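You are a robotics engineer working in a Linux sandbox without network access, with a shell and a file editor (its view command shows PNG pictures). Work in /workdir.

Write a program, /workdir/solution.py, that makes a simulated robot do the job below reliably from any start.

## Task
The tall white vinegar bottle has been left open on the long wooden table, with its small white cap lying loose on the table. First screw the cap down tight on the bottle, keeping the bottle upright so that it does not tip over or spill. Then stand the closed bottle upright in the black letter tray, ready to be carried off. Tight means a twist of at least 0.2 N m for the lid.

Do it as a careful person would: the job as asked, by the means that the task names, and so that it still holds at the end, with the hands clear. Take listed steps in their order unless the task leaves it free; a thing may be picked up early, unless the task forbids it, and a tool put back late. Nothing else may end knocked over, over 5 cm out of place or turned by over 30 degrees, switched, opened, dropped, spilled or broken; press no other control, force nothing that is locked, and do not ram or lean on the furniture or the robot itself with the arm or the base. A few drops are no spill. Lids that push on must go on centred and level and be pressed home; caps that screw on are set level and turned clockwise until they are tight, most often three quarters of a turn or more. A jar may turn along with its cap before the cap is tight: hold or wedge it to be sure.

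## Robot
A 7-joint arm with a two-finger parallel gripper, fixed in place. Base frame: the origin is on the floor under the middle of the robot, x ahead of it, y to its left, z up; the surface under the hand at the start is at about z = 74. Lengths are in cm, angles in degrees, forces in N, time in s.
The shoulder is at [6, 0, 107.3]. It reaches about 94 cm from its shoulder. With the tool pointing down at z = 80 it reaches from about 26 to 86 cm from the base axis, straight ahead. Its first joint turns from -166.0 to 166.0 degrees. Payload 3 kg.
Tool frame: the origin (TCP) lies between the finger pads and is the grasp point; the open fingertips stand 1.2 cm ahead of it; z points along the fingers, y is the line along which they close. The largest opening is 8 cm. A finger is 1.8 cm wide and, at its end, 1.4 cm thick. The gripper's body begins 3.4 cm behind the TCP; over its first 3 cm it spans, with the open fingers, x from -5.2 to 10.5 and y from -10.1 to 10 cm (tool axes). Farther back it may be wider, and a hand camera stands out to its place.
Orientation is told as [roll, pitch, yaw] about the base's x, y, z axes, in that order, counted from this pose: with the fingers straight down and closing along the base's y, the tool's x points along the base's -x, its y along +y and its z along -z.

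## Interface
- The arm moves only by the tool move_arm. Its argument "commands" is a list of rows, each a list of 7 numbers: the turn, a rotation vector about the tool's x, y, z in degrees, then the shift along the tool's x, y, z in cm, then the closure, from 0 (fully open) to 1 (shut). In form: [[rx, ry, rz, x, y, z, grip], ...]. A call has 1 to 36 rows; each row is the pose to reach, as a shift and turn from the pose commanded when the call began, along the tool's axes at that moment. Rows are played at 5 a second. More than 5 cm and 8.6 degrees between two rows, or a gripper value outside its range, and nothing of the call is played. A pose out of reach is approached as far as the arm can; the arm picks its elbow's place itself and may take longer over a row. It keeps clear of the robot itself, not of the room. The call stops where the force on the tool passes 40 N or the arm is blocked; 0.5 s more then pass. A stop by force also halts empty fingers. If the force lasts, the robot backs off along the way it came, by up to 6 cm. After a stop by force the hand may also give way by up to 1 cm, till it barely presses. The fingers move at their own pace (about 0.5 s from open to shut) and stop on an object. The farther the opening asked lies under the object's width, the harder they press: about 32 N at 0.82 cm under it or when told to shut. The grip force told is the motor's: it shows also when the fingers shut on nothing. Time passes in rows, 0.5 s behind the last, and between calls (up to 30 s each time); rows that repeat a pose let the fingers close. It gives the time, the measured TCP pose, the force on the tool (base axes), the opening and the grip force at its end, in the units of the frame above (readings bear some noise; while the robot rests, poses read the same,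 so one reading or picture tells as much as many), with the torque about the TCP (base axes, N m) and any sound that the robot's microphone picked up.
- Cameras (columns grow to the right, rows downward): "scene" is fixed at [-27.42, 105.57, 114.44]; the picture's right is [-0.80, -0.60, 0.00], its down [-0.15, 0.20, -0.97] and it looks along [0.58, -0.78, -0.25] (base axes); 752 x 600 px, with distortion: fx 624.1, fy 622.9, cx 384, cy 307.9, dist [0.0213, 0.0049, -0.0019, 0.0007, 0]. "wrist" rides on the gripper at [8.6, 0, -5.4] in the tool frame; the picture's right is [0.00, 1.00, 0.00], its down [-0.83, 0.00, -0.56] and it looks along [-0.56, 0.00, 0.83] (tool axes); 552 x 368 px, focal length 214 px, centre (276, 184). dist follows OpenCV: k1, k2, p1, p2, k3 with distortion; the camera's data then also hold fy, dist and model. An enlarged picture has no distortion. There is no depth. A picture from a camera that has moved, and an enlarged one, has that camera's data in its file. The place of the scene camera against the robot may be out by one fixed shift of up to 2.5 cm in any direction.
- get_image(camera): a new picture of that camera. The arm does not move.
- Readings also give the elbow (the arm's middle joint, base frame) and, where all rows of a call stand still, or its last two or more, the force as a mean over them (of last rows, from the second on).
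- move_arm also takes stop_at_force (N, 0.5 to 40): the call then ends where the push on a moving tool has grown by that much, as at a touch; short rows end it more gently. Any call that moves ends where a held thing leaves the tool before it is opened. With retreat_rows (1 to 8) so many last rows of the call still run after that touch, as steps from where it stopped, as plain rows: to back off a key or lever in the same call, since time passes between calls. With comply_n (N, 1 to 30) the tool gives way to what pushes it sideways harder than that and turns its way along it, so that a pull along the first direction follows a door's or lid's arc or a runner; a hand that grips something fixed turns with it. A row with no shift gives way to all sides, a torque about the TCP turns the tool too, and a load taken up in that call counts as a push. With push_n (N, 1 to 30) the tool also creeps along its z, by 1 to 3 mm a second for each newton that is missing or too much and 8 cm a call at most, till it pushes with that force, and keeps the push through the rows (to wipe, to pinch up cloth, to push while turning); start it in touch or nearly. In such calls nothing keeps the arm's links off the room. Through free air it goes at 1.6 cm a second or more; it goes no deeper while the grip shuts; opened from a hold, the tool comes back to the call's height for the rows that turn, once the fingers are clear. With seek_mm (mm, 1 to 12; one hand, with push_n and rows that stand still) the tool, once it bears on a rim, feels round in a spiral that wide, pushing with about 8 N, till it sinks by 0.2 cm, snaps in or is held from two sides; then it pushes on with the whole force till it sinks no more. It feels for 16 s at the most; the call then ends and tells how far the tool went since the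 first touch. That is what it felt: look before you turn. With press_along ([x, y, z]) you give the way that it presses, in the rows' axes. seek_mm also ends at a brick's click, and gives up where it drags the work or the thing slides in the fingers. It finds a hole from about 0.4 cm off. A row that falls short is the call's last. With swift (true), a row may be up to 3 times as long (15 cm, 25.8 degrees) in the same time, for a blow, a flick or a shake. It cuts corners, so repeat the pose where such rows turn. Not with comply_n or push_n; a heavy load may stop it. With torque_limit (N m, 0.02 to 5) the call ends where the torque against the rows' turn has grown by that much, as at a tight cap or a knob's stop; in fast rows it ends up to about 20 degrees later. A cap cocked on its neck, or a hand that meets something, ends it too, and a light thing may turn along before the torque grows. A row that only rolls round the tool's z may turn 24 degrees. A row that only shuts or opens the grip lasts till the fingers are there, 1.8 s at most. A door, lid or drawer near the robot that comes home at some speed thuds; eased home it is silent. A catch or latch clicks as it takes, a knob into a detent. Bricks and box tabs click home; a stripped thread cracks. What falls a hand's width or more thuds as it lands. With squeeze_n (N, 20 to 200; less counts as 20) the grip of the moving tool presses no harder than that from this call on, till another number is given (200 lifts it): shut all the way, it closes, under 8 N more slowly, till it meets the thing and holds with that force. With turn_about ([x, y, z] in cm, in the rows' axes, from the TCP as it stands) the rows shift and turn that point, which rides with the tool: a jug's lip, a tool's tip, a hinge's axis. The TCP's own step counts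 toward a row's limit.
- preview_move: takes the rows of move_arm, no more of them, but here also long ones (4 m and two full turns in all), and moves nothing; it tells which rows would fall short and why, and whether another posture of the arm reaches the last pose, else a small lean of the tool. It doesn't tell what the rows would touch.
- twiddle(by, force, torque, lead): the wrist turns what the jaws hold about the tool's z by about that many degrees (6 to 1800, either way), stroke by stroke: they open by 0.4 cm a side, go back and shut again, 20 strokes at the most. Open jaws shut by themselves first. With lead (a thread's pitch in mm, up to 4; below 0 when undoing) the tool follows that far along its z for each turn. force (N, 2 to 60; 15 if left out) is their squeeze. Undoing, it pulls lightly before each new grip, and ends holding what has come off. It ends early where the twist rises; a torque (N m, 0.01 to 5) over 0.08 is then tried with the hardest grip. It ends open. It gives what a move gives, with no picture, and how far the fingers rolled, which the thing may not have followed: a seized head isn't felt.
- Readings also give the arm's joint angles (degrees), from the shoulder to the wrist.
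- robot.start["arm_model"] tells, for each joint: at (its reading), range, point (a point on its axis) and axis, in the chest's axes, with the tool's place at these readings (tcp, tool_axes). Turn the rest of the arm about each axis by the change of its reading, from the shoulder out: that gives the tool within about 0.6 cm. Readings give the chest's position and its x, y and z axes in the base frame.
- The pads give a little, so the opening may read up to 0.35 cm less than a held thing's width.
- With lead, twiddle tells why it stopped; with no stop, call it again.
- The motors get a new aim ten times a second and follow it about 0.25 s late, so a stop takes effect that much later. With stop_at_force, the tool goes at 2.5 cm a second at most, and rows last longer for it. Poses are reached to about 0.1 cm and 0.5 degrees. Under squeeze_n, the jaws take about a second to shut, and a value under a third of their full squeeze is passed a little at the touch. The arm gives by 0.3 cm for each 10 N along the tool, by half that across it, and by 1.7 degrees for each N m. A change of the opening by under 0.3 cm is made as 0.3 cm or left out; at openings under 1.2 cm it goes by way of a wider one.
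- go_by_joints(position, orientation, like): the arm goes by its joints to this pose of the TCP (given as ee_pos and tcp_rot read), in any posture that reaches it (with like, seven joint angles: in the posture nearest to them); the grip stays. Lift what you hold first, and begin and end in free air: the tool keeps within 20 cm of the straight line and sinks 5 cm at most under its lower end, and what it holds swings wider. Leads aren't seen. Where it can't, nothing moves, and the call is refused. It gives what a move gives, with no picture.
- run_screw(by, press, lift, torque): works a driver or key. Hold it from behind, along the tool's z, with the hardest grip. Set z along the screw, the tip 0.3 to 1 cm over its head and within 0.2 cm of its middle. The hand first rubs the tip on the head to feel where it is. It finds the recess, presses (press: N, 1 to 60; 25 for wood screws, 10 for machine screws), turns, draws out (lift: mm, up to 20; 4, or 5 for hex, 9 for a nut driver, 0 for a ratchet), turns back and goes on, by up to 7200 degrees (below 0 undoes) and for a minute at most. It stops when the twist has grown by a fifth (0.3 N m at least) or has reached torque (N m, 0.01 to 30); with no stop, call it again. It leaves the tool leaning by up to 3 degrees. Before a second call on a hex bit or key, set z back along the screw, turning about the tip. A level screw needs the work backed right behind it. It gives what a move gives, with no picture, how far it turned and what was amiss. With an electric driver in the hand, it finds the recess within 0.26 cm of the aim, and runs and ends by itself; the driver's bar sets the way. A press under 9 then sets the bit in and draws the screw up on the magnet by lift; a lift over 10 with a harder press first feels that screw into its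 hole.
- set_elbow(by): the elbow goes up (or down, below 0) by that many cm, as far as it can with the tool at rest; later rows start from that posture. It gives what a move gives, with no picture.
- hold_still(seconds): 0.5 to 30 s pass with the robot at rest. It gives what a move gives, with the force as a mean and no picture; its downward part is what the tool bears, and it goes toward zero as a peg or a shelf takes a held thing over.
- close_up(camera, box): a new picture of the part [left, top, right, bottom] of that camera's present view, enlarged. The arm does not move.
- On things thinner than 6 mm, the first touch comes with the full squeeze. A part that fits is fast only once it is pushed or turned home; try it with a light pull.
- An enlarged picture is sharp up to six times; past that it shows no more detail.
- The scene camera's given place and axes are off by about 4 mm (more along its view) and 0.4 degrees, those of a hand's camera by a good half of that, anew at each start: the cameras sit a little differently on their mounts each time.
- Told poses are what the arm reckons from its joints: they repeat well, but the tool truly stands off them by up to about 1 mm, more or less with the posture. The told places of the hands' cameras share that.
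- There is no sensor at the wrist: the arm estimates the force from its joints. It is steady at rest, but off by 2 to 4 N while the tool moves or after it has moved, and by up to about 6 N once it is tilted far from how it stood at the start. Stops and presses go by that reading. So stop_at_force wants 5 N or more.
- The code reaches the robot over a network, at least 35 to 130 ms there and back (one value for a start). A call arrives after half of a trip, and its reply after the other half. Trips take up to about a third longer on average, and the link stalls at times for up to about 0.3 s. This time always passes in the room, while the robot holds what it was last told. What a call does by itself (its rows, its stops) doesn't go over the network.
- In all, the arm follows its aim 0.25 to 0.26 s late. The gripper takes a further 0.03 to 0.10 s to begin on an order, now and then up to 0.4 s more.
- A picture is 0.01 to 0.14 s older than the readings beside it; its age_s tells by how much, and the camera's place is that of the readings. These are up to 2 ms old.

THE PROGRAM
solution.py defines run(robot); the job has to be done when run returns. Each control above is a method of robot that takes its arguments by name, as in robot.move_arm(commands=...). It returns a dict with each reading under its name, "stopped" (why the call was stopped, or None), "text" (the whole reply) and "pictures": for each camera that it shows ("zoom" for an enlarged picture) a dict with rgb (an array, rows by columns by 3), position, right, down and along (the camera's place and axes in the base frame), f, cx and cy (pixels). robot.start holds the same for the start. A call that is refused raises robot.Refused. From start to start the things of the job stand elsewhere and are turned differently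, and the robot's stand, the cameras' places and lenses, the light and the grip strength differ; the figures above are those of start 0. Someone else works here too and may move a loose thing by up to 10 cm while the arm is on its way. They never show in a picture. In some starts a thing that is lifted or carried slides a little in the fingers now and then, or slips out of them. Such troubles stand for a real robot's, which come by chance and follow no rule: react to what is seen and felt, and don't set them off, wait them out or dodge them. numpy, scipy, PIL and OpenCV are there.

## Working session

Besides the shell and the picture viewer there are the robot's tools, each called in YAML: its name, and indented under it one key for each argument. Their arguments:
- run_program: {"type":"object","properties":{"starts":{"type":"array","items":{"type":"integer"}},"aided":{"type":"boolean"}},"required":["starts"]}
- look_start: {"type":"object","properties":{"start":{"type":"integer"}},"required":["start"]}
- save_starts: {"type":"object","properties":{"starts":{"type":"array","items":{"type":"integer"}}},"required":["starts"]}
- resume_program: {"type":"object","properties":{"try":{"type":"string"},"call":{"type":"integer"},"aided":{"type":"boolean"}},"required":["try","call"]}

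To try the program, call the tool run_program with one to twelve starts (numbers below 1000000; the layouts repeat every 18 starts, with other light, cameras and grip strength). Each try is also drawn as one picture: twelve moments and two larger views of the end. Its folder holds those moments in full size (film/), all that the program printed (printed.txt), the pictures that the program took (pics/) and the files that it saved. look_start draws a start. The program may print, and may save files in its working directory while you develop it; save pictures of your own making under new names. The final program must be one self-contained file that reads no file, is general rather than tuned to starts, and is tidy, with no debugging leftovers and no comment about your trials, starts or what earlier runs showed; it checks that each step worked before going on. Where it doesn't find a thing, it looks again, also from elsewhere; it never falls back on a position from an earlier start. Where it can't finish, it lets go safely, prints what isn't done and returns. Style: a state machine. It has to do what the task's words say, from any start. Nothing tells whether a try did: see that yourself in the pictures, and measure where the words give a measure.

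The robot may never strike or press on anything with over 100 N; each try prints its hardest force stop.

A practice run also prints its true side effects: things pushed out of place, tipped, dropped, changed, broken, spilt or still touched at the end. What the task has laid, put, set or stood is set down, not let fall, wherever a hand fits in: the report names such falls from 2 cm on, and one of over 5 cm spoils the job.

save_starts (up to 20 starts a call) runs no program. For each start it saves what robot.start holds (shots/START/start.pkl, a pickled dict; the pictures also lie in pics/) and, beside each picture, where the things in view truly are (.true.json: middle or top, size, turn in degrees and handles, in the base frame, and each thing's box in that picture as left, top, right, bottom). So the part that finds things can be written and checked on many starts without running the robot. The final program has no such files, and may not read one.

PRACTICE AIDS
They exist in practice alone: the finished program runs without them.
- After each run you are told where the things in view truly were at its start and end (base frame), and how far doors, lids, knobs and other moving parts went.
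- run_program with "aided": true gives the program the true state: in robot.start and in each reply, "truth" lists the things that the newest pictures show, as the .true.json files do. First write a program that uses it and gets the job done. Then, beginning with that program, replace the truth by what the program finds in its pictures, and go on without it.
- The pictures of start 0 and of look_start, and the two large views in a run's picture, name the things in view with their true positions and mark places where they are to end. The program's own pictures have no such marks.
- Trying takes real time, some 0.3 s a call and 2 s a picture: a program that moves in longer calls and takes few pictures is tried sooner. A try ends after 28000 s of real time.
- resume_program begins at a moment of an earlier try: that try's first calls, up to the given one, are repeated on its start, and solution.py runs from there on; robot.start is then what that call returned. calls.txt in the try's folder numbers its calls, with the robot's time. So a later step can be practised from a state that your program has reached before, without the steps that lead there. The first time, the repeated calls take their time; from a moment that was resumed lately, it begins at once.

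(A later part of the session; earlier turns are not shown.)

View /tmp/sc0.png

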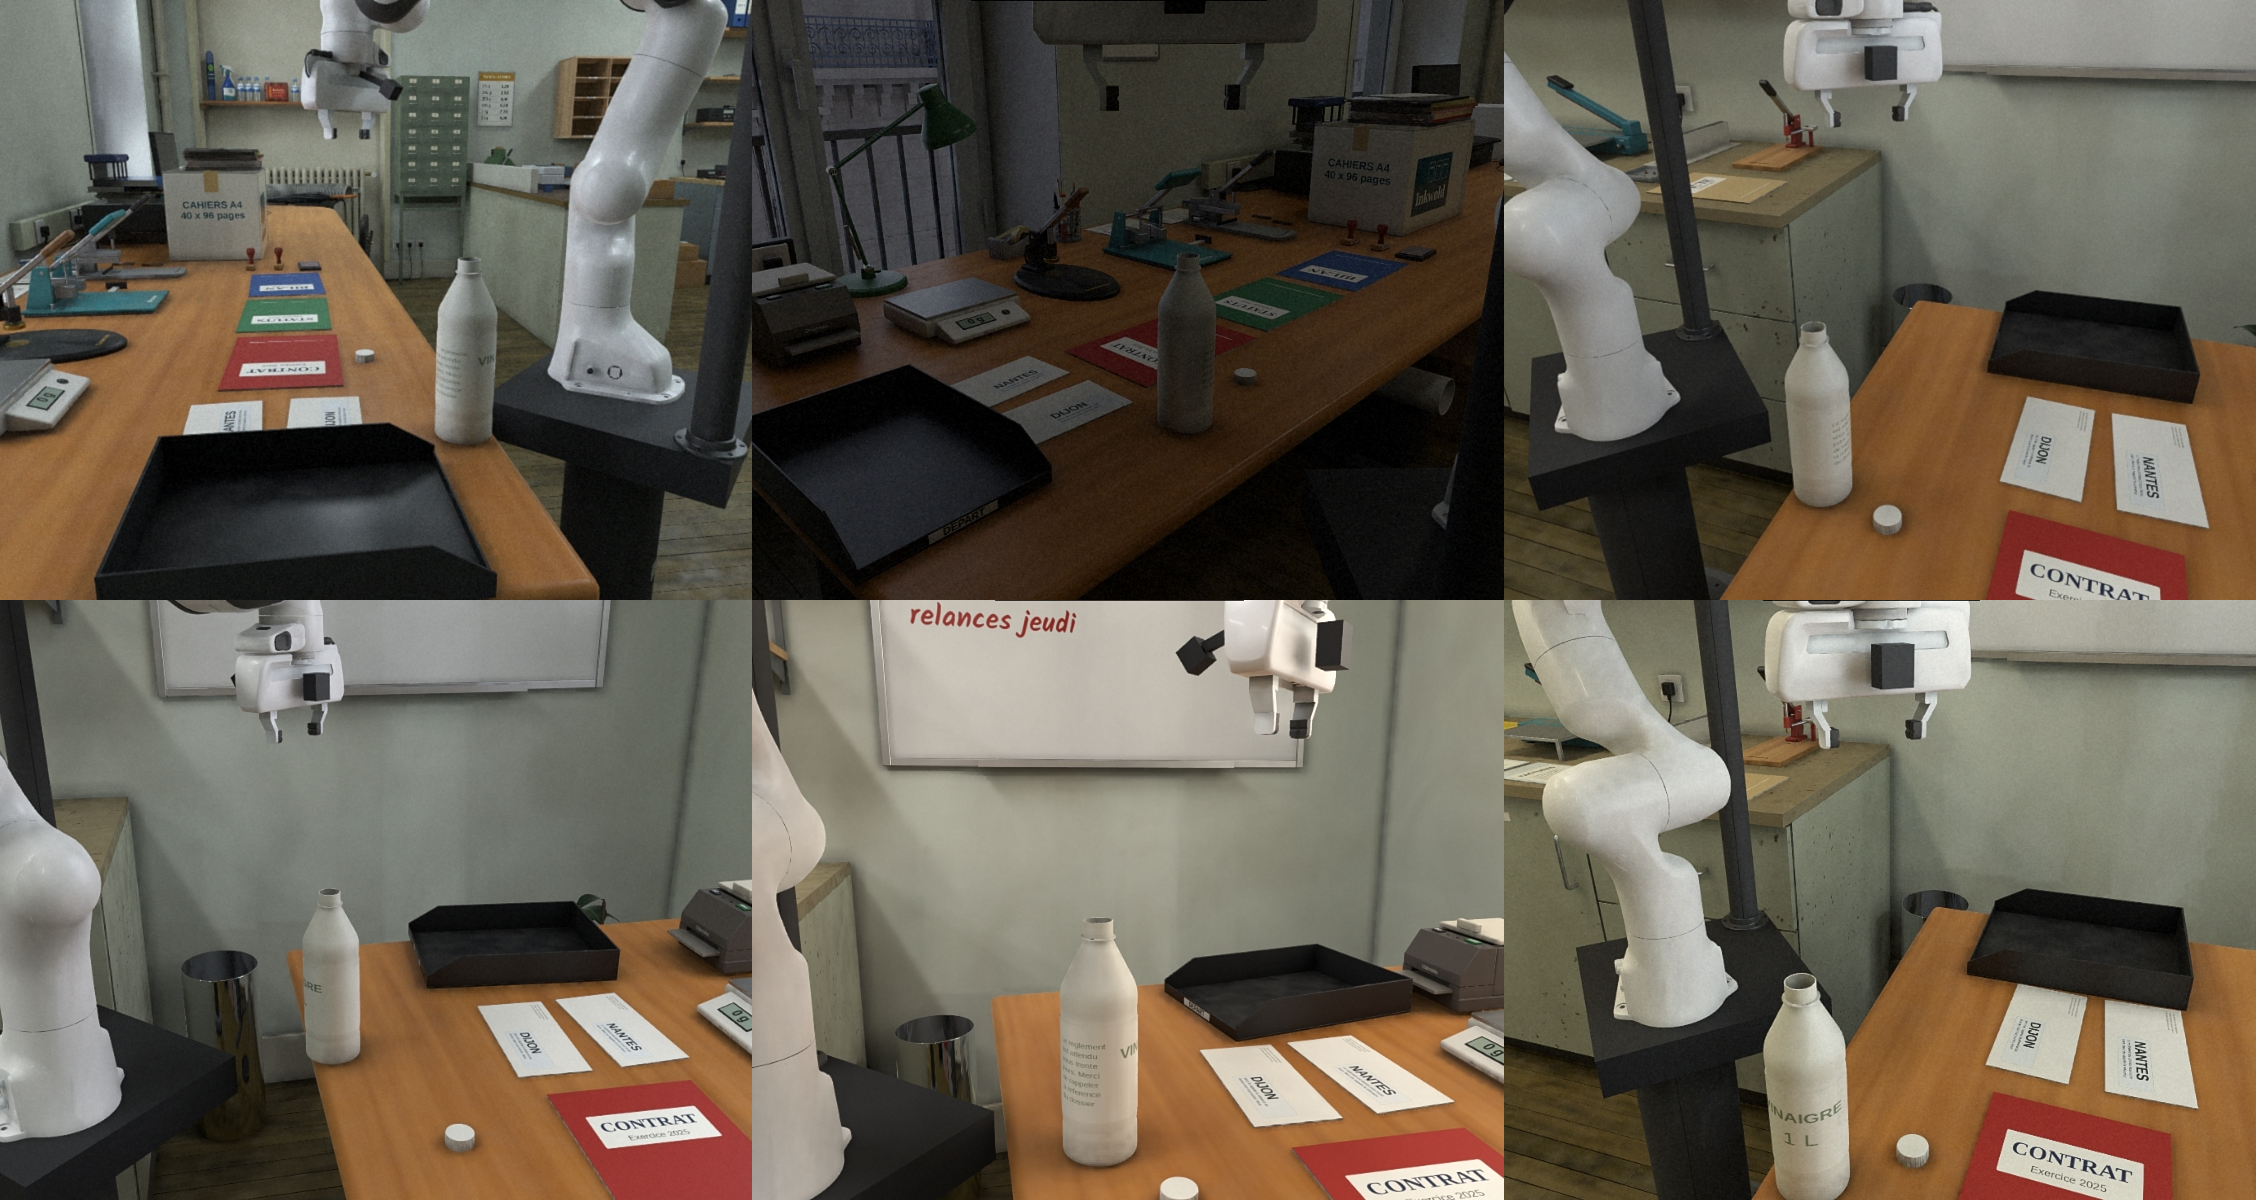

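View /tmp/sc1.png

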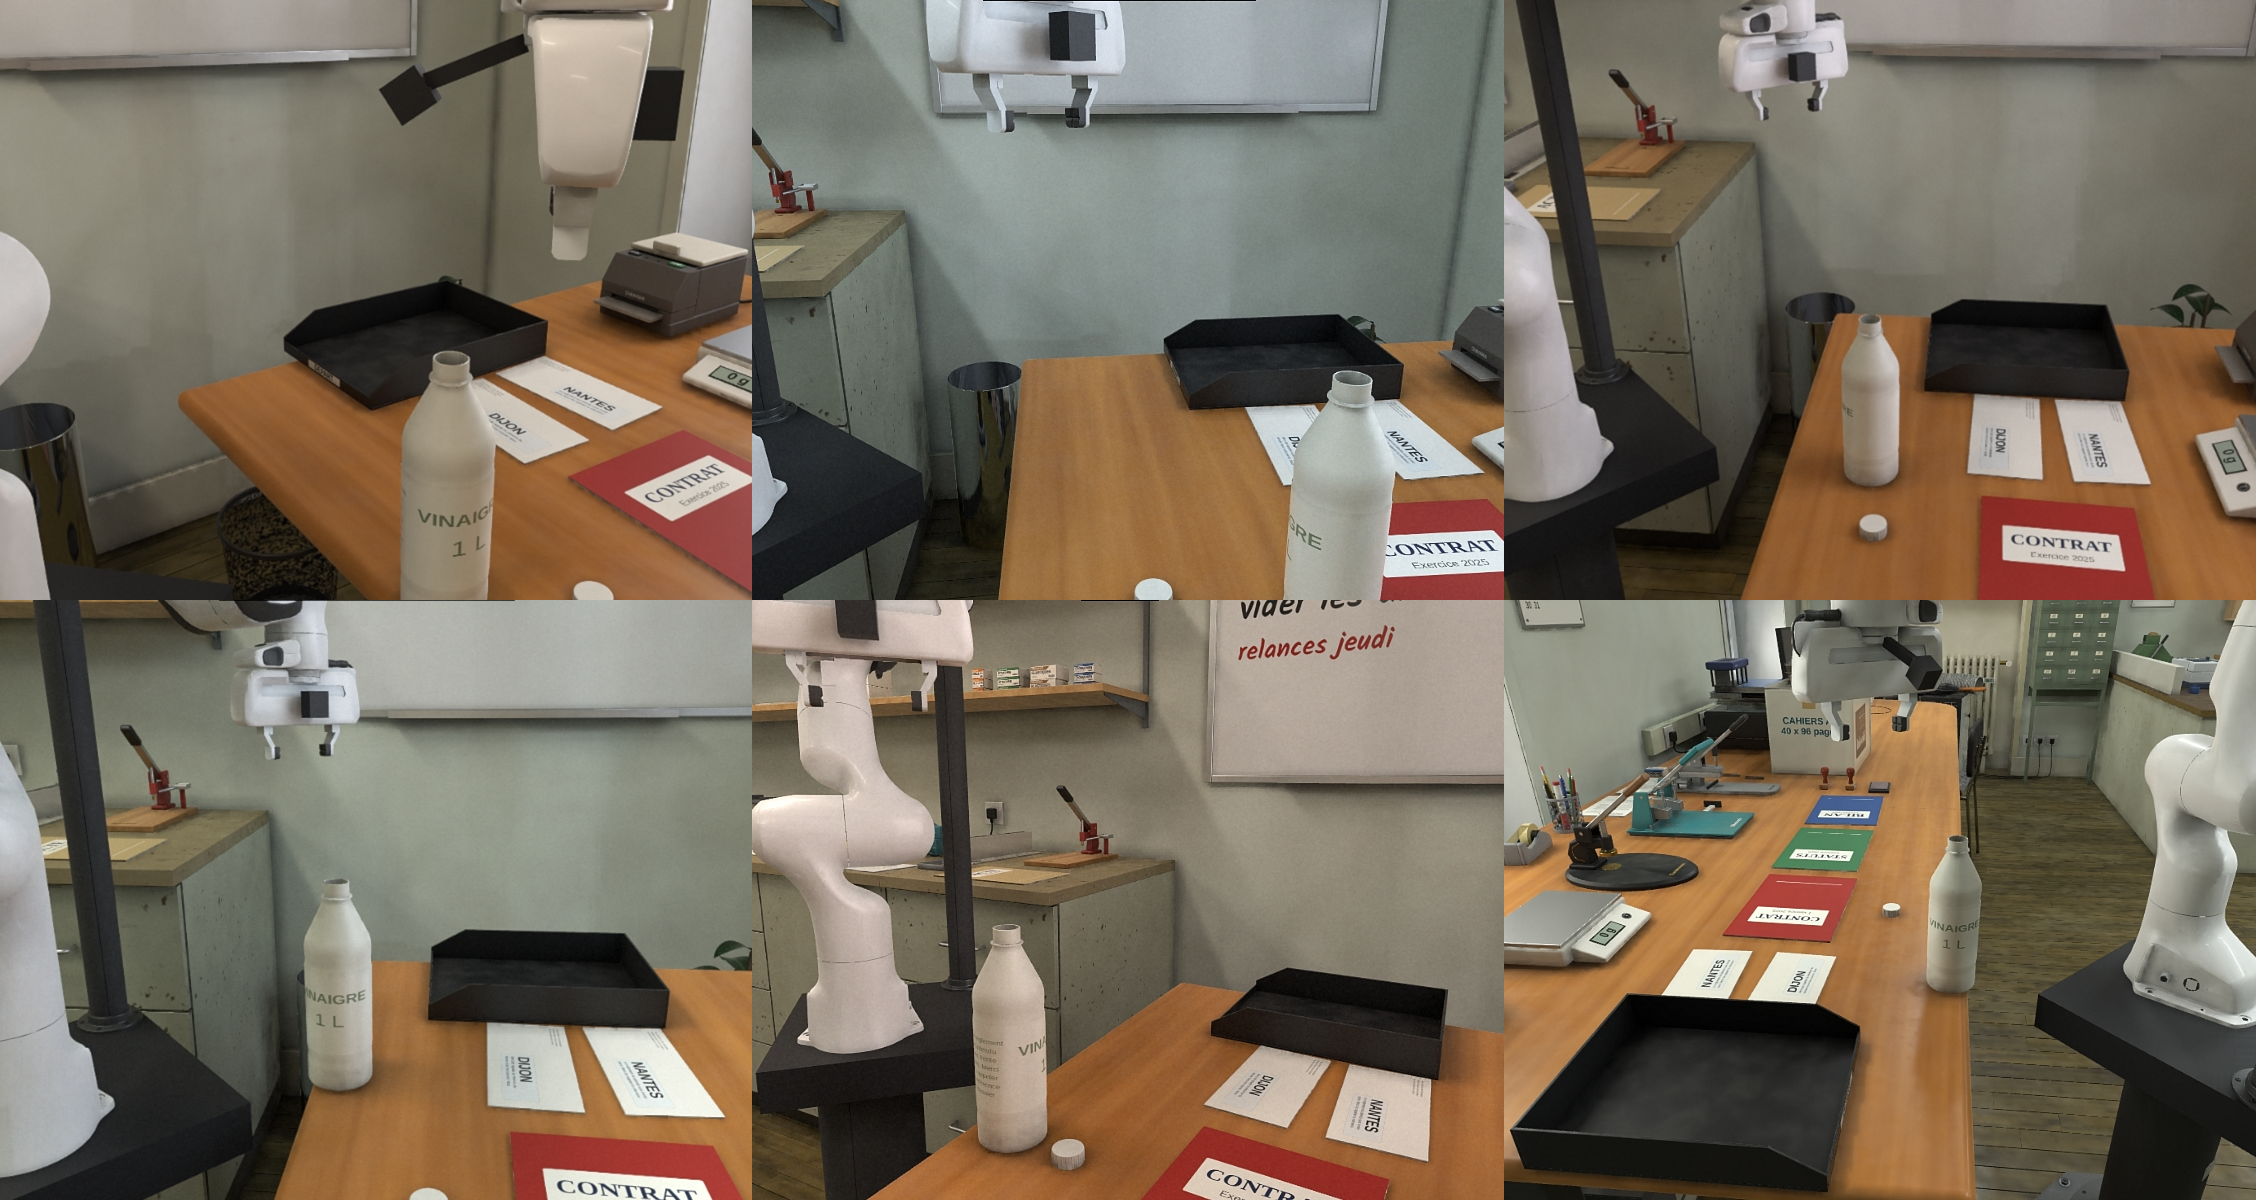

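View /tmp/sc2.png

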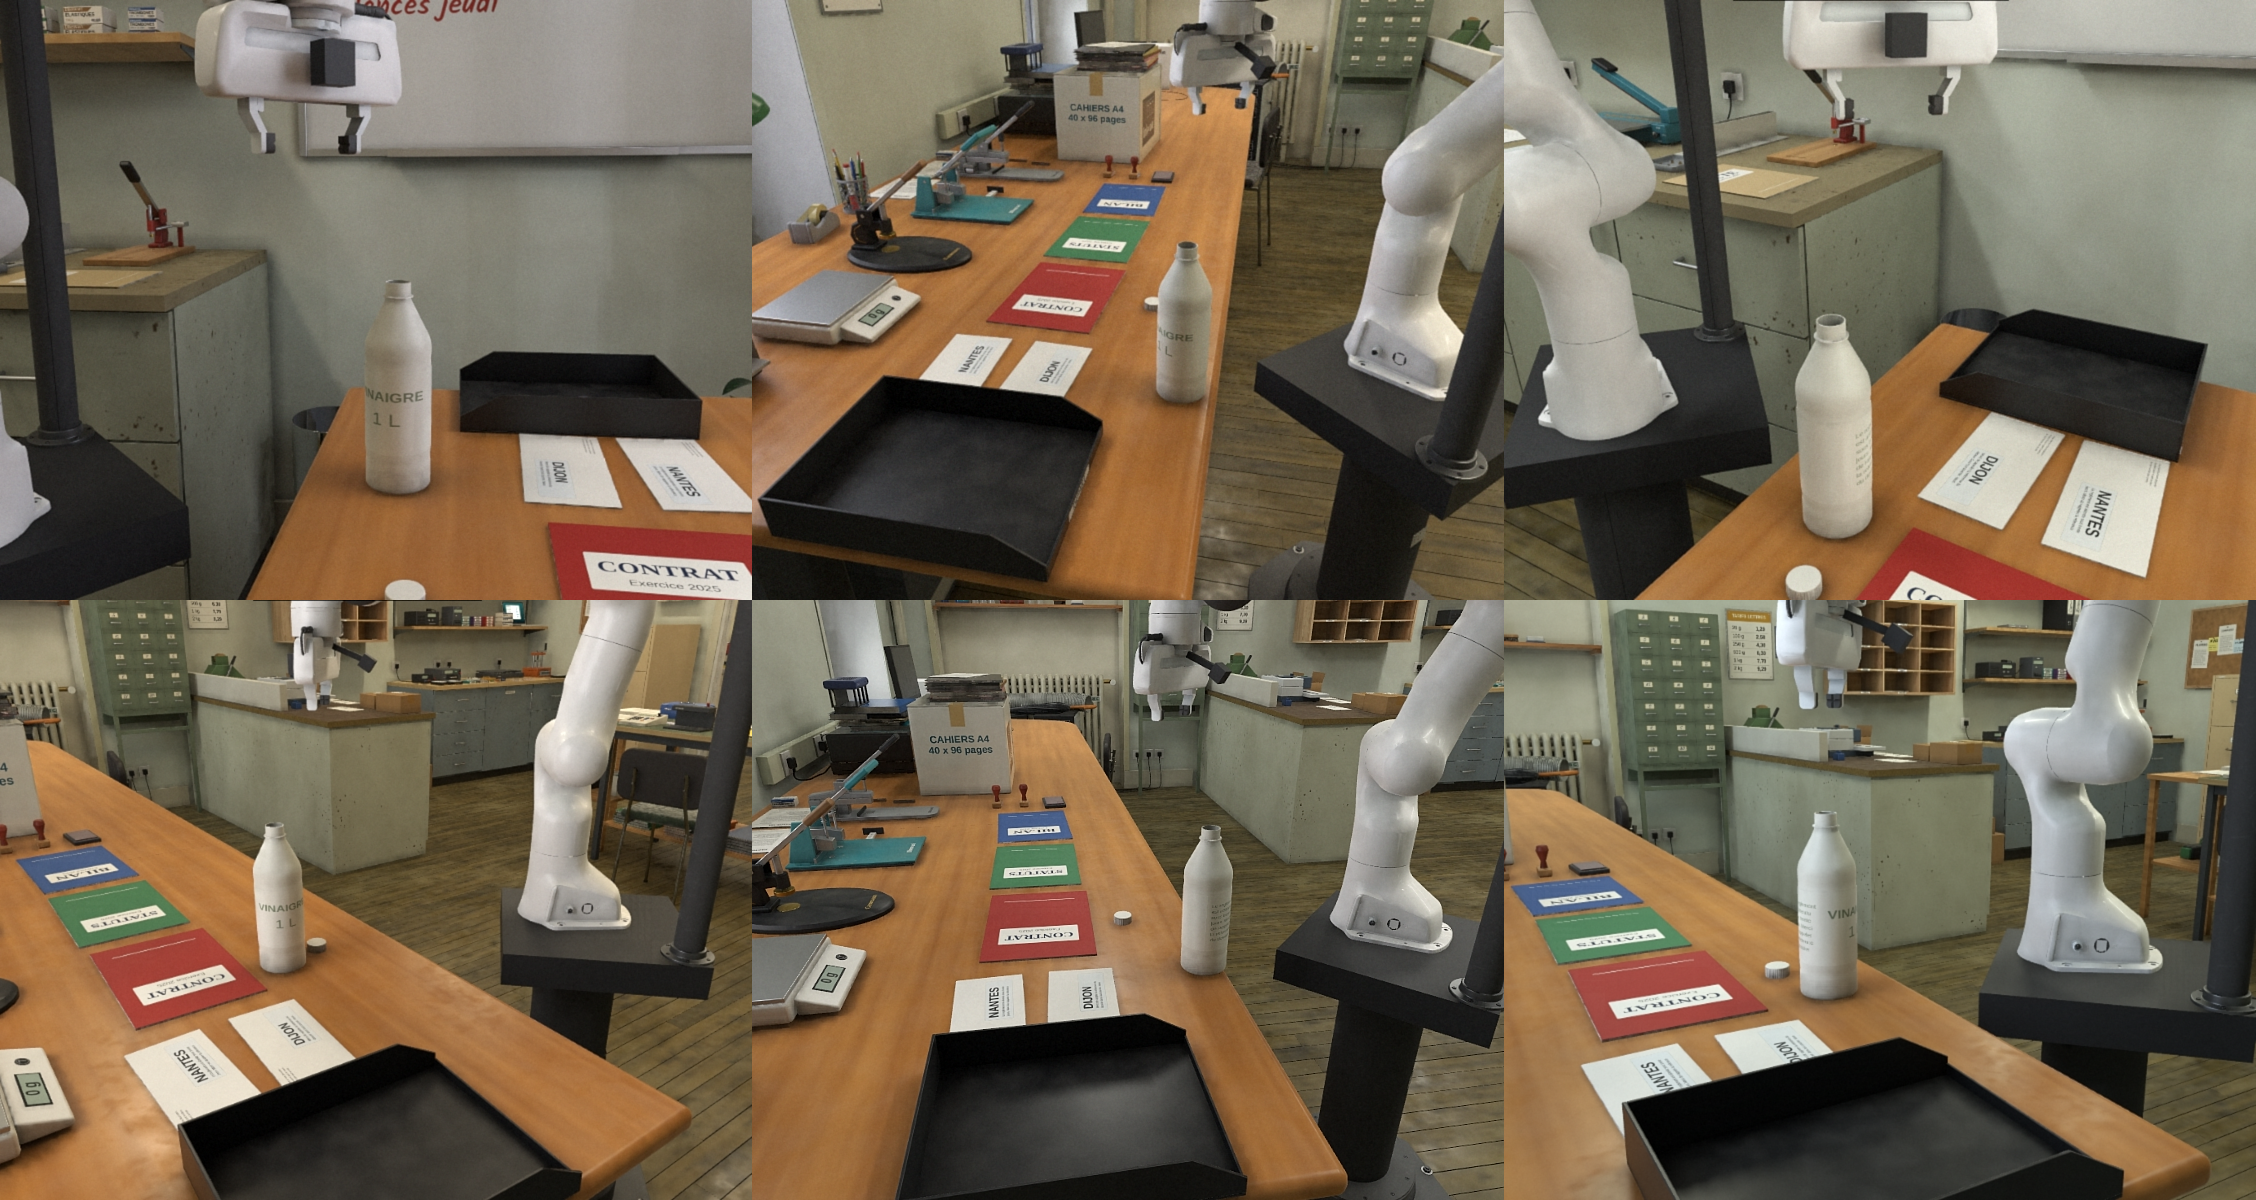

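View /tmp/wr.png

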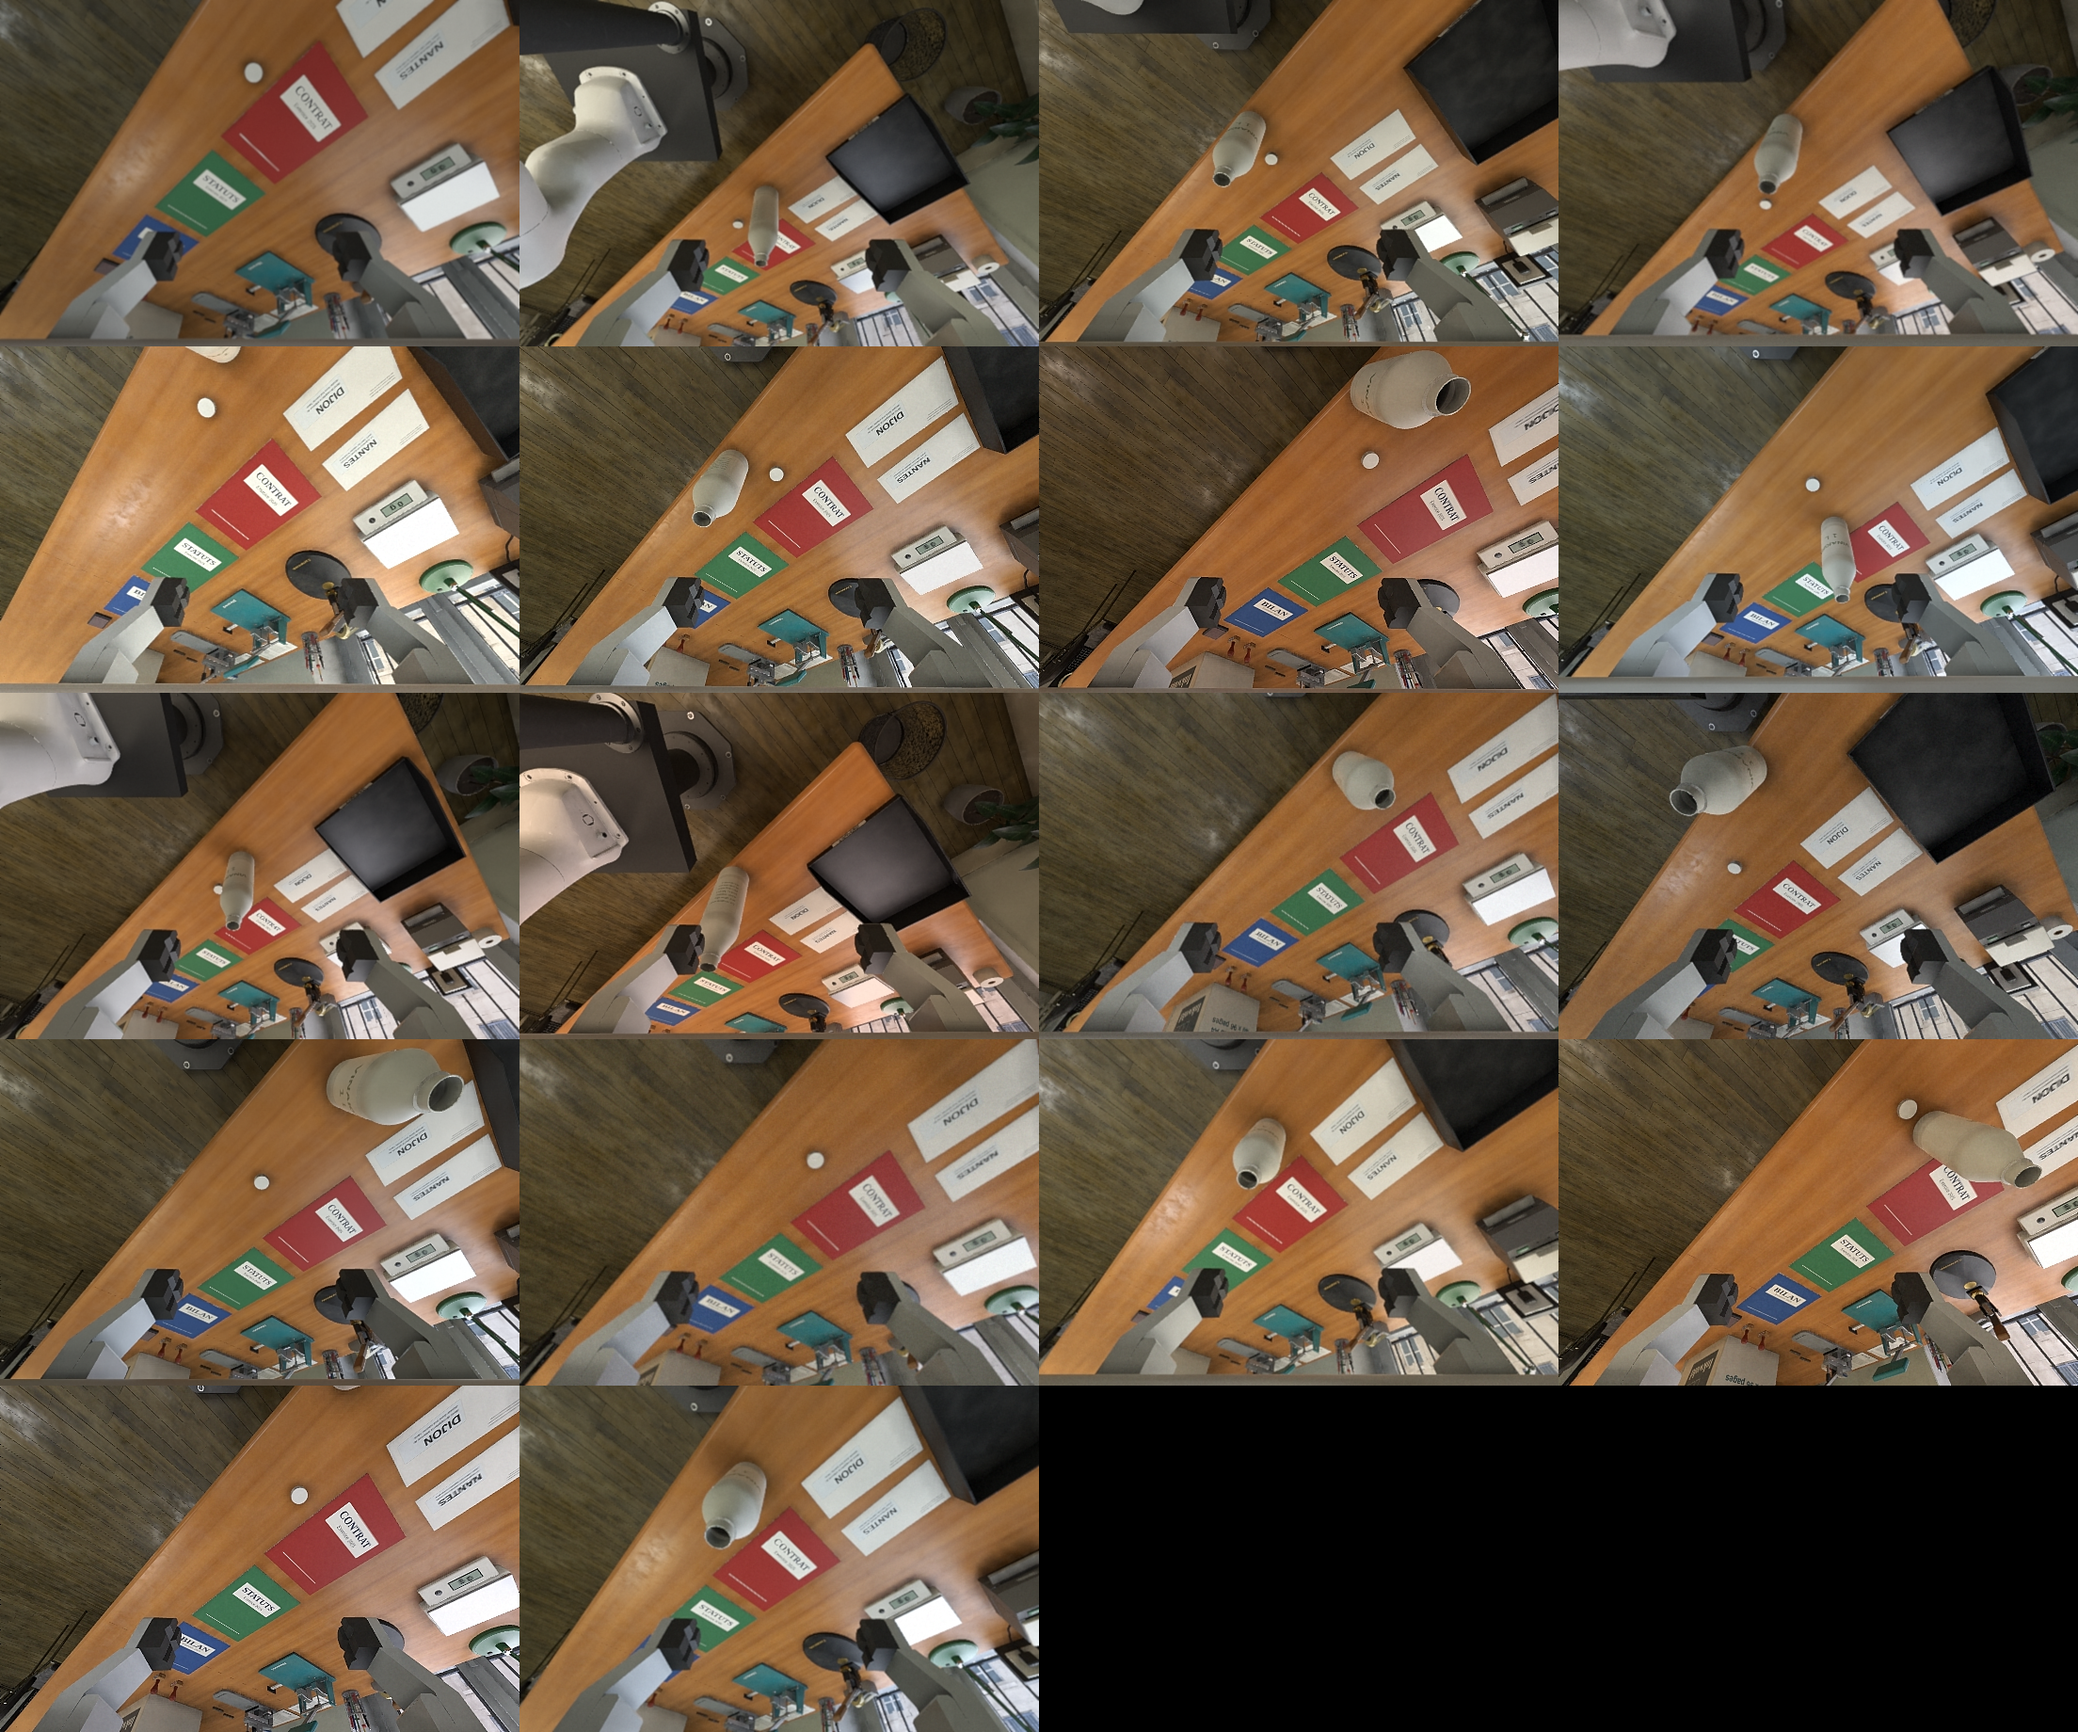

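```bash
cd /workdir; python3 -c "
import pickle,json
import numpy as np
for i in range(18):
    d={}
    for c in ('scene','wrist'):
        for t in json.load(open(f'shots/{i}/pics/000_{c}.true.json'))['things']: d[t['name']]=t
    s=pickle.load(open(f'shots/{i}/start.pkl','rb'))
    b=np.array(d['white vinegar bottle']['centre']); tr=np.array(d['outgoing tray']['centre'])
    l=np.array(d['lid']['centre']) if 'lid' in d else np.full(3,np.nan)
    print(i,b,l,round(np.hypot(*(b-l)[:2]),1),tr,round(np.hypot(tr[0]-6,tr[1]),1),d['outgoing tray']['yaw'],list(d), s['arm_model']['point'][0], s['chest position'], s['joint angles'])
"
python3 -c "
from PIL import Image
im=Image.new('RGB',(1800,1200))
a=Image.open('/workdir/shots/4/pics/000_scene.png'); im.paste(a.crop((297,300,397,400)).resize((600,600),Image.BICUBIC),(0,0))
a=Image.open('/workdir/shots/7/pics/000_scene.png'); im.paste(a.crop((550,355,650,455)).resize((600,600),Image.BICUBIC),(600,0))
a=Image.open('/workdir/shots/10/pics/000_scene.png'); im.paste(a.crop((260,500,360,600)).resize((600,600),Image.BICUBIC),(1200,0))
a=Image.open('/workdir/shots/6/pics/000_wrist.png'); im.paste(a.crop((320,0,470,150)).resize((600,600),Image.BICUBIC),(0,600))
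a=Image.open('/workdir/shots/6/pics/000_wrist.png'); im.paste(a.crop((50,200,200,350)).resize((600,600),Image.BICUBIC),(600,600))
a=Image.open('/workdir/shots/12/pics/000_scene.png'); im.paste(a.crop((180,0,380,200)).resize((600,600),Image.BICUBIC),(1200,600))
im.save('/tmp/z.png')
"
```

```text
0 [12.3 34.1 86.6] [43.1 17.7 74.8] 34.9 [14.3 64.5 77. ] 65.0 -45.0 ['white vinegar bottle', 'outgoing tray', 'lid', 'contract'] [6.0, 0.0, 0.0] [0.0, -0.0, 107.28] [22.4, -21.8, 2.6, 128.1, 1.0, 73.7, 24.5]
1 [29.5 35.9 86.6] [nan nan nan] nan [17.6 74.9 77. ] 75.8 -45.0 ['white vinegar bottle', 'outgoing tray'] [6.0, 0.0, 0.0] [0.0, -0.01, 107.31] [76.2, -26.9, 24.5, 121.7, 10.9, 83.3, 97.0]
2 [36.8 23.3 86.6] [nan nan nan] nan [25.  81.6 77. ] 83.8 -43.0 ['white vinegar bottle', 'outgoing tray'] [6.0, 0.0, 0.0] [0.0, 0.01, 107.3] [58.1, -27.0, 3.3, 124.8, 1.5, 82.1, 60.7]
3 [27.6 30.5 86.6] [nan nan nan] nan [33.8 77.3 77. ] 82.1 -51.0 ['white vinegar bottle', 'outgoing tray'] [6.0, 0.0, 0.0] [0.01, -0.01, 107.3] [72.3, -29.0, 2.5, 129.3, 1.2, 79.7, 74.3]
4 [31.5 21.7 86.6] [nan nan nan] nan [32.5 77.8 77. ] 82.2 -36.0 ['white vinegar bottle', 'outgoing tray'] [6.0, 0.0, 0.0] [-0.0, 0.0, 107.3] [35.0, -10.0, 0.2, 113.1, 0.0, 76.8, 35.2]
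5 [48.2  6.4 86.6] [nan nan nan] nan [22.6 65.7 77. ] 67.8 -45.0 ['white vinegar bottle', 'outgoing tray'] [6.0, 0.0, 0.0] [0.01, 0.01, 107.29] [24.6, -32.5, 3.7, 131.5, 1.9, 81.0, 27.4]
6 [36.6 22.3 86.6] [50.2 24.7 74.8] 13.8 [25.6 80.5 77. ] 82.9 -45.0 ['white vinegar bottle', 'outgoing tray', 'lid'] [6.0, 0.0, 0.0] [0.0, 0.0, 107.3] [10.7, -30.2, 1.8, 136.6, 1.0, 73.6, 12.0]
7 [68.4 27.7 86.6] [nan nan nan] nan [36.  79.2 77. ] 84.7 -45.0 ['white vinegar bottle', 'outgoing tray'] [6.0, 0.0, 0.0] [0.01, -0.01, 107.32] [29.9, -27.7, 2.8, 129.1, 1.3, 78.6, 32.0]
8 [36.2 36.3 86.6] [nan nan nan] nan [27.6 78.4 77. ] 81.3 -45.0 ['white vinegar bottle', 'outgoing tray'] [6.0, 0.0, 0.0] [-0.01, 0.0, 107.3] [72.3, -25.2, 9.4, 121.2, 4.0, 83.7, 80.4]
9 [18.  33.5 86.6] [nan nan nan] nan [16.6 73.9 77. ] 74.7 -45.0 ['white vinegar bottle', 'outgoing tray'] [6.0, 0.0, 0.0] [-0.01, 0.02, 107.3] [76.6, -16.5, 26.7, 126.5, 7.9, 68.5, 99.4]
10 [43.3 19.6 86.6] [nan nan nan] nan [25.4 75.6 77. ] 78.0 -45.0 ['white vinegar bottle', 'outgoing tray'] [6.0, 0.0, 0.0] [-0.01, 0.0, 107.3] [6.4, -31.5, 3.2, 125.8, 1.6, 85.6, 9.0]
11 [28.1 29.8 86.6] [nan nan nan] nan [28.5 71.6 77. ] 75.1 -45.0 ['white vinegar bottle', 'outgoing tray'] [6.0, 0.0, 0.0] [-0.01, -0.0, 107.3] [60.9, -10.3, 1.4, 115.4, 0.2, 74.9, 62.2]
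12 [26.4 44.8 86.6] [46.7 28.3 74.8] 26.2 [22. 84. 77.] 85.5 -45.0 ['white vinegar bottle', 'outgoing tray', 'lid'] [6.0, 0.0, 0.0] [0.0, 0.02, 107.3] [42.6, -30.4, 2.3, 136.8, 1.2, 73.6, 44.2]
13 [17.  37.8 86.6] [43.1 24.7 74.8] 29.2 [17.7 75.  77. ] 75.9 -45.0 ['white vinegar bottle', 'outgoing tray', 'lid'] [6.0, 0.0, 0.0] [-0.01, 0.01, 107.3] [25.7, -39.9, 2.7, 144.8, 1.8, 75.2, 27.3]
14 [36.9 26.9 86.6] [nan nan nan] nan [18.2 68.4 77. ] 69.5 -45.0 ['white vinegar bottle', 'outgoing tray'] [6.0, 0.0, 0.0] [0.0, 0.0, 107.29] [49.1, -22.1, 2.1, 122.8, 0.7, 79.3, 51.1]
15 [54.6 31.4 86.6] [nan nan nan] nan [29.9 78.4 77. ] 82.0 -48.0 ['white vinegar bottle', 'outgoing tray'] [6.0, 0.0, 0.0] [-0.01, 0.01, 107.31] [5.2, -15.9, 1.7, 122.2, 0.6, 73.7, 6.7]
16 [24.7 34.3 86.6] [46.7 28.3 74.8] 22.8 [19.  76.2 77. ] 77.3 -45.0 ['white vinegar bottle', 'outgoing tray', 'lid'] [6.0, 0.0, 0.0] [-0.0, 0.01, 107.29] [25.9, -27.3, 2.4, 135.0, 1.2, 72.2, 27.5]
17 [36.9 26.  86.6] [46.7 21.2 74.8] 10.9 [18.9 69.2 77. ] 70.4 -45.0 ['white vinegar bottle', 'outgoing tray', 'lid', 'letter'] [6.0, 0.0, 0.0] [-0.01, -0.02, 107.3] [47.3, -22.0, 1.5, 131.3, 0.6, 70.7, 48.4]
```

View /tmp/z.png

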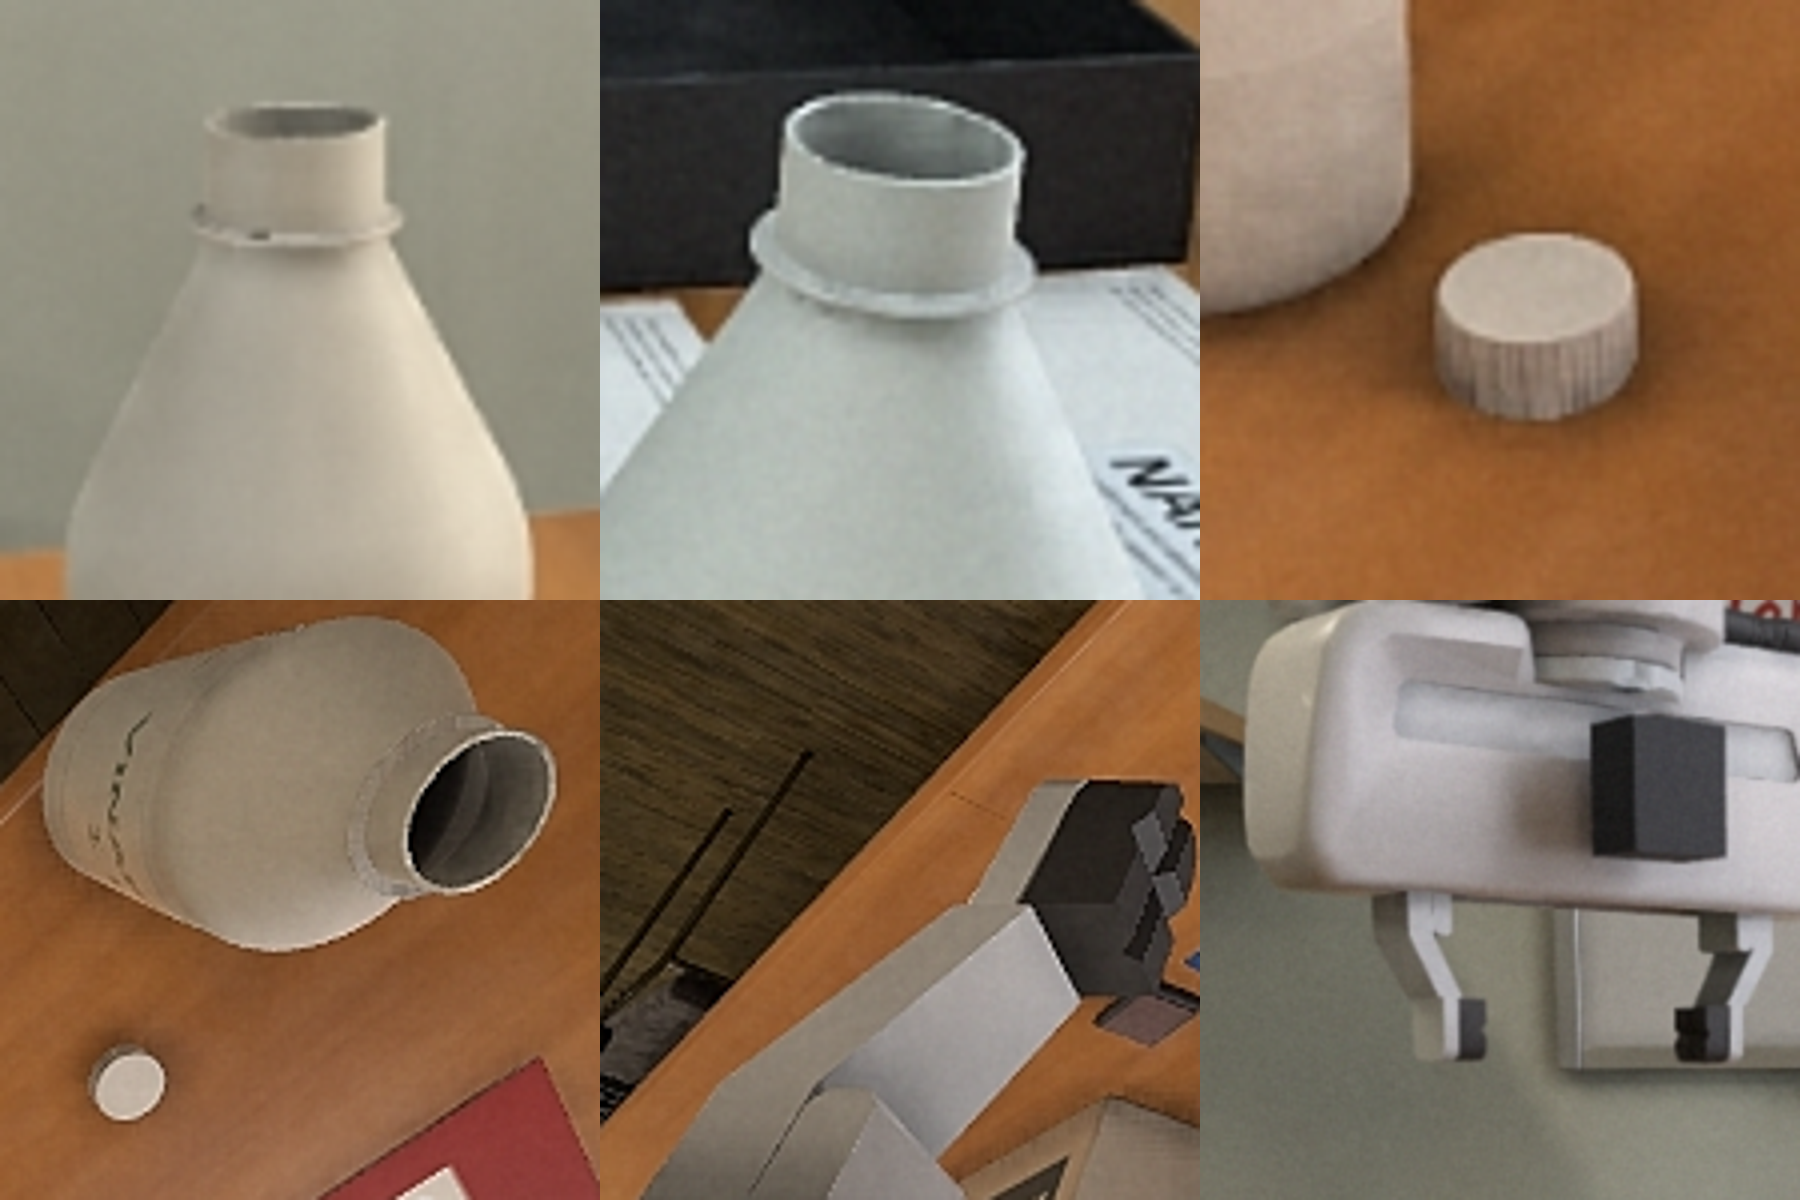

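```bash
mkdir -p /workdir/dev; cd /workdir; cat > dev/base.py <<'EOF'
import numpy as np, pickle, cv2
from scipy.spatial.transform import Rotation as Rot
R0 = np.diag([-1.0, 1.0, -1.0])
def rot_of(rpy): return Rot.from_euler('xyz', rpy, degrees=True).as_matrix() @ R0
def down(yaw): return rot_of([0, 0, yaw])
class A:
    def __init__(s, robot):
        s.r = robot; s.last = robot.start; s.grip = 0.0; s.truth = {}; s.n = 0; s.shots = []
        s.note(robot.start, 'start')
    def note(s, rep, tag=''):
        if 'ee_pos' in rep: s.last = rep
        for t in rep.get('truth', []) or []:
            s.truth[t['name']] = t
        print(f"[{tag}] t={rep.get('t')} p={rep.get('ee_pos')} r={rep.get('tcp_rot')} F={rep.get('force')} M={rep.get('moment')} o={rep.get('opening')} g={rep.get('grip_force')} q7={rep.get('joint angles',[0]*7)[6]} stop={rep.get('stopped')} pics={list(rep.get('pictures',{}))}")
        known = ('t:', 'ee_pos', 'tcp_rot', 'force:', 'moment:', 'opening', 'grip_force', 'joint angles', 'elbow', 'chest')
        for l in rep.get('text', '').split('\n'):
            if l and not l.startswith(known): print('     >', l[:300])
        return rep
    @property
    def p(s): return np.array(s.last['ee_pos'])
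    @property
    def R(s): return rot_of(s.last['tcp_rot'])
    def goto(s, p=None, R=None, grip=None, step=4.0, astep=8.0, hold=1, tag='goto', **kw):
        p = s.p if p is None else np.array(p, float); R = s.R if R is None else R
        if grip is not None: s.grip = grip
        while True:
            d = s.R.T @ (p - s.p); rv = Rot.from_matrix(s.R.T @ R).as_rotvec(degrees=True)
            n = max(1, int(np.ceil(max(np.linalg.norm(d) / step, np.linalg.norm(rv) / astep))))
            m = min(n, 36 - hold)
            rows = [[*(rv * k / n), *(d * k / n), s.grip] for k in range(1, m + 1)]
            rows += [rows[-1]] * hold
            rep = s.note(s.r.move_arm(commands=[[float(x) for x in r] for r in rows], **kw), tag)
            if m == n or rep['stopped']: return rep
    def rows(s, rows, tag='rows', **kw):
        s.grip = rows[-1][6]
        return s.note(s.r.move_arm(commands=[[float(x) for x in r] for r in rows], **kw), tag)
    def pic(s, cam='wrist', box=None, tag=''):
        rep = s.r.get_image(camera=cam) if box is None else s.r.close_up(camera=cam, box=box)
        s.note(rep, 'pic ' + tag)
        pc = list(rep['pictures'].values())[0]
        s.shots.append(dict(tag=tag, cam=cam, pic=pc, p=s.p, R=s.R, truth=rep.get('truth'), opening=s.last['opening']))
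        return pc
    def show(s):
        for k in ('white vinegar bottle', 'lid'):
            if k in s.truth: print('   TRUTH', {a: b for a, b in s.truth[k].items() if a not in ('box', 'size')})
    def save(s): pickle.dump(s.shots, open('shots.pkl', 'wb'))
EOF
cat > dev/e1.py <<'EOF'
def run(robot):
    a = A(robot)
    print(robot.start['truth'])
    print([m for m in dir(robot) if not m.startswith('_')])
    lid = np.array(a.truth['lid']['centre']); b = np.array(a.truth['white vinegar bottle']['centre'])
    a.goto([lid[0], lid[1], 90], down(0))
    a.pic(); a.show()
    lid = np.array(a.truth['lid']['centre'])
    a.goto([lid[0], lid[1], 79], down(0), grip=0.3)
    a.pic(); a.show()
    a.goto([lid[0], lid[1], 75.5], down(0), step=1, stop_at_force=8)
    a.pic(); a.pic('wrist', [176, 190, 376, 368])
    a.rows([[0, 0, 0, 0, 0, 0, 1]] * 3, squeeze_n=25)
    a.goto([lid[0], lid[1], 106], down(0))
    a.pic(); a.pic('wrist', [216, 240, 336, 340]); a.show()
    a.goto([b[0], b[1], 106], down(-200 + 360 + 0), astep=8) if False else None
    a.goto([b[0], b[1], 106], down(80))
    a.pic(); a.pic('scene'); a.show()
    b = np.array(a.truth['white vinegar bottle']['centre'])
    a.goto([b[0], b[1], 102], down(160))
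    a.pic(); a.pic('wrist', [196, 200, 356, 360]); a.show()
    a.goto([b[0], b[1], 101.3], down(160))
    a.rows([[0, 0, 0, 0, 0, 0.1 * k, 1] for k in range(1, 25)], stop_at_force=6)
    a.pic('wrist', [196, 200, 356, 360]); a.pic('scene', [420, 220, 520, 320]); a.show()
    a.note(robot.hold_still(seconds=0.5), 'hold')
    for i in range(6):
        a.rows([[0, 0, 5 * k, 0, 0, 0, 1] for k in range(1, 7)], push_n=10, torque_limit=0.5)
        a.pic('scene', [420, 220, 520, 460]); a.show()
    a.save()
EOF
cat dev/base.py dev/e1.py > solution.py
```

```text
(no output)
```

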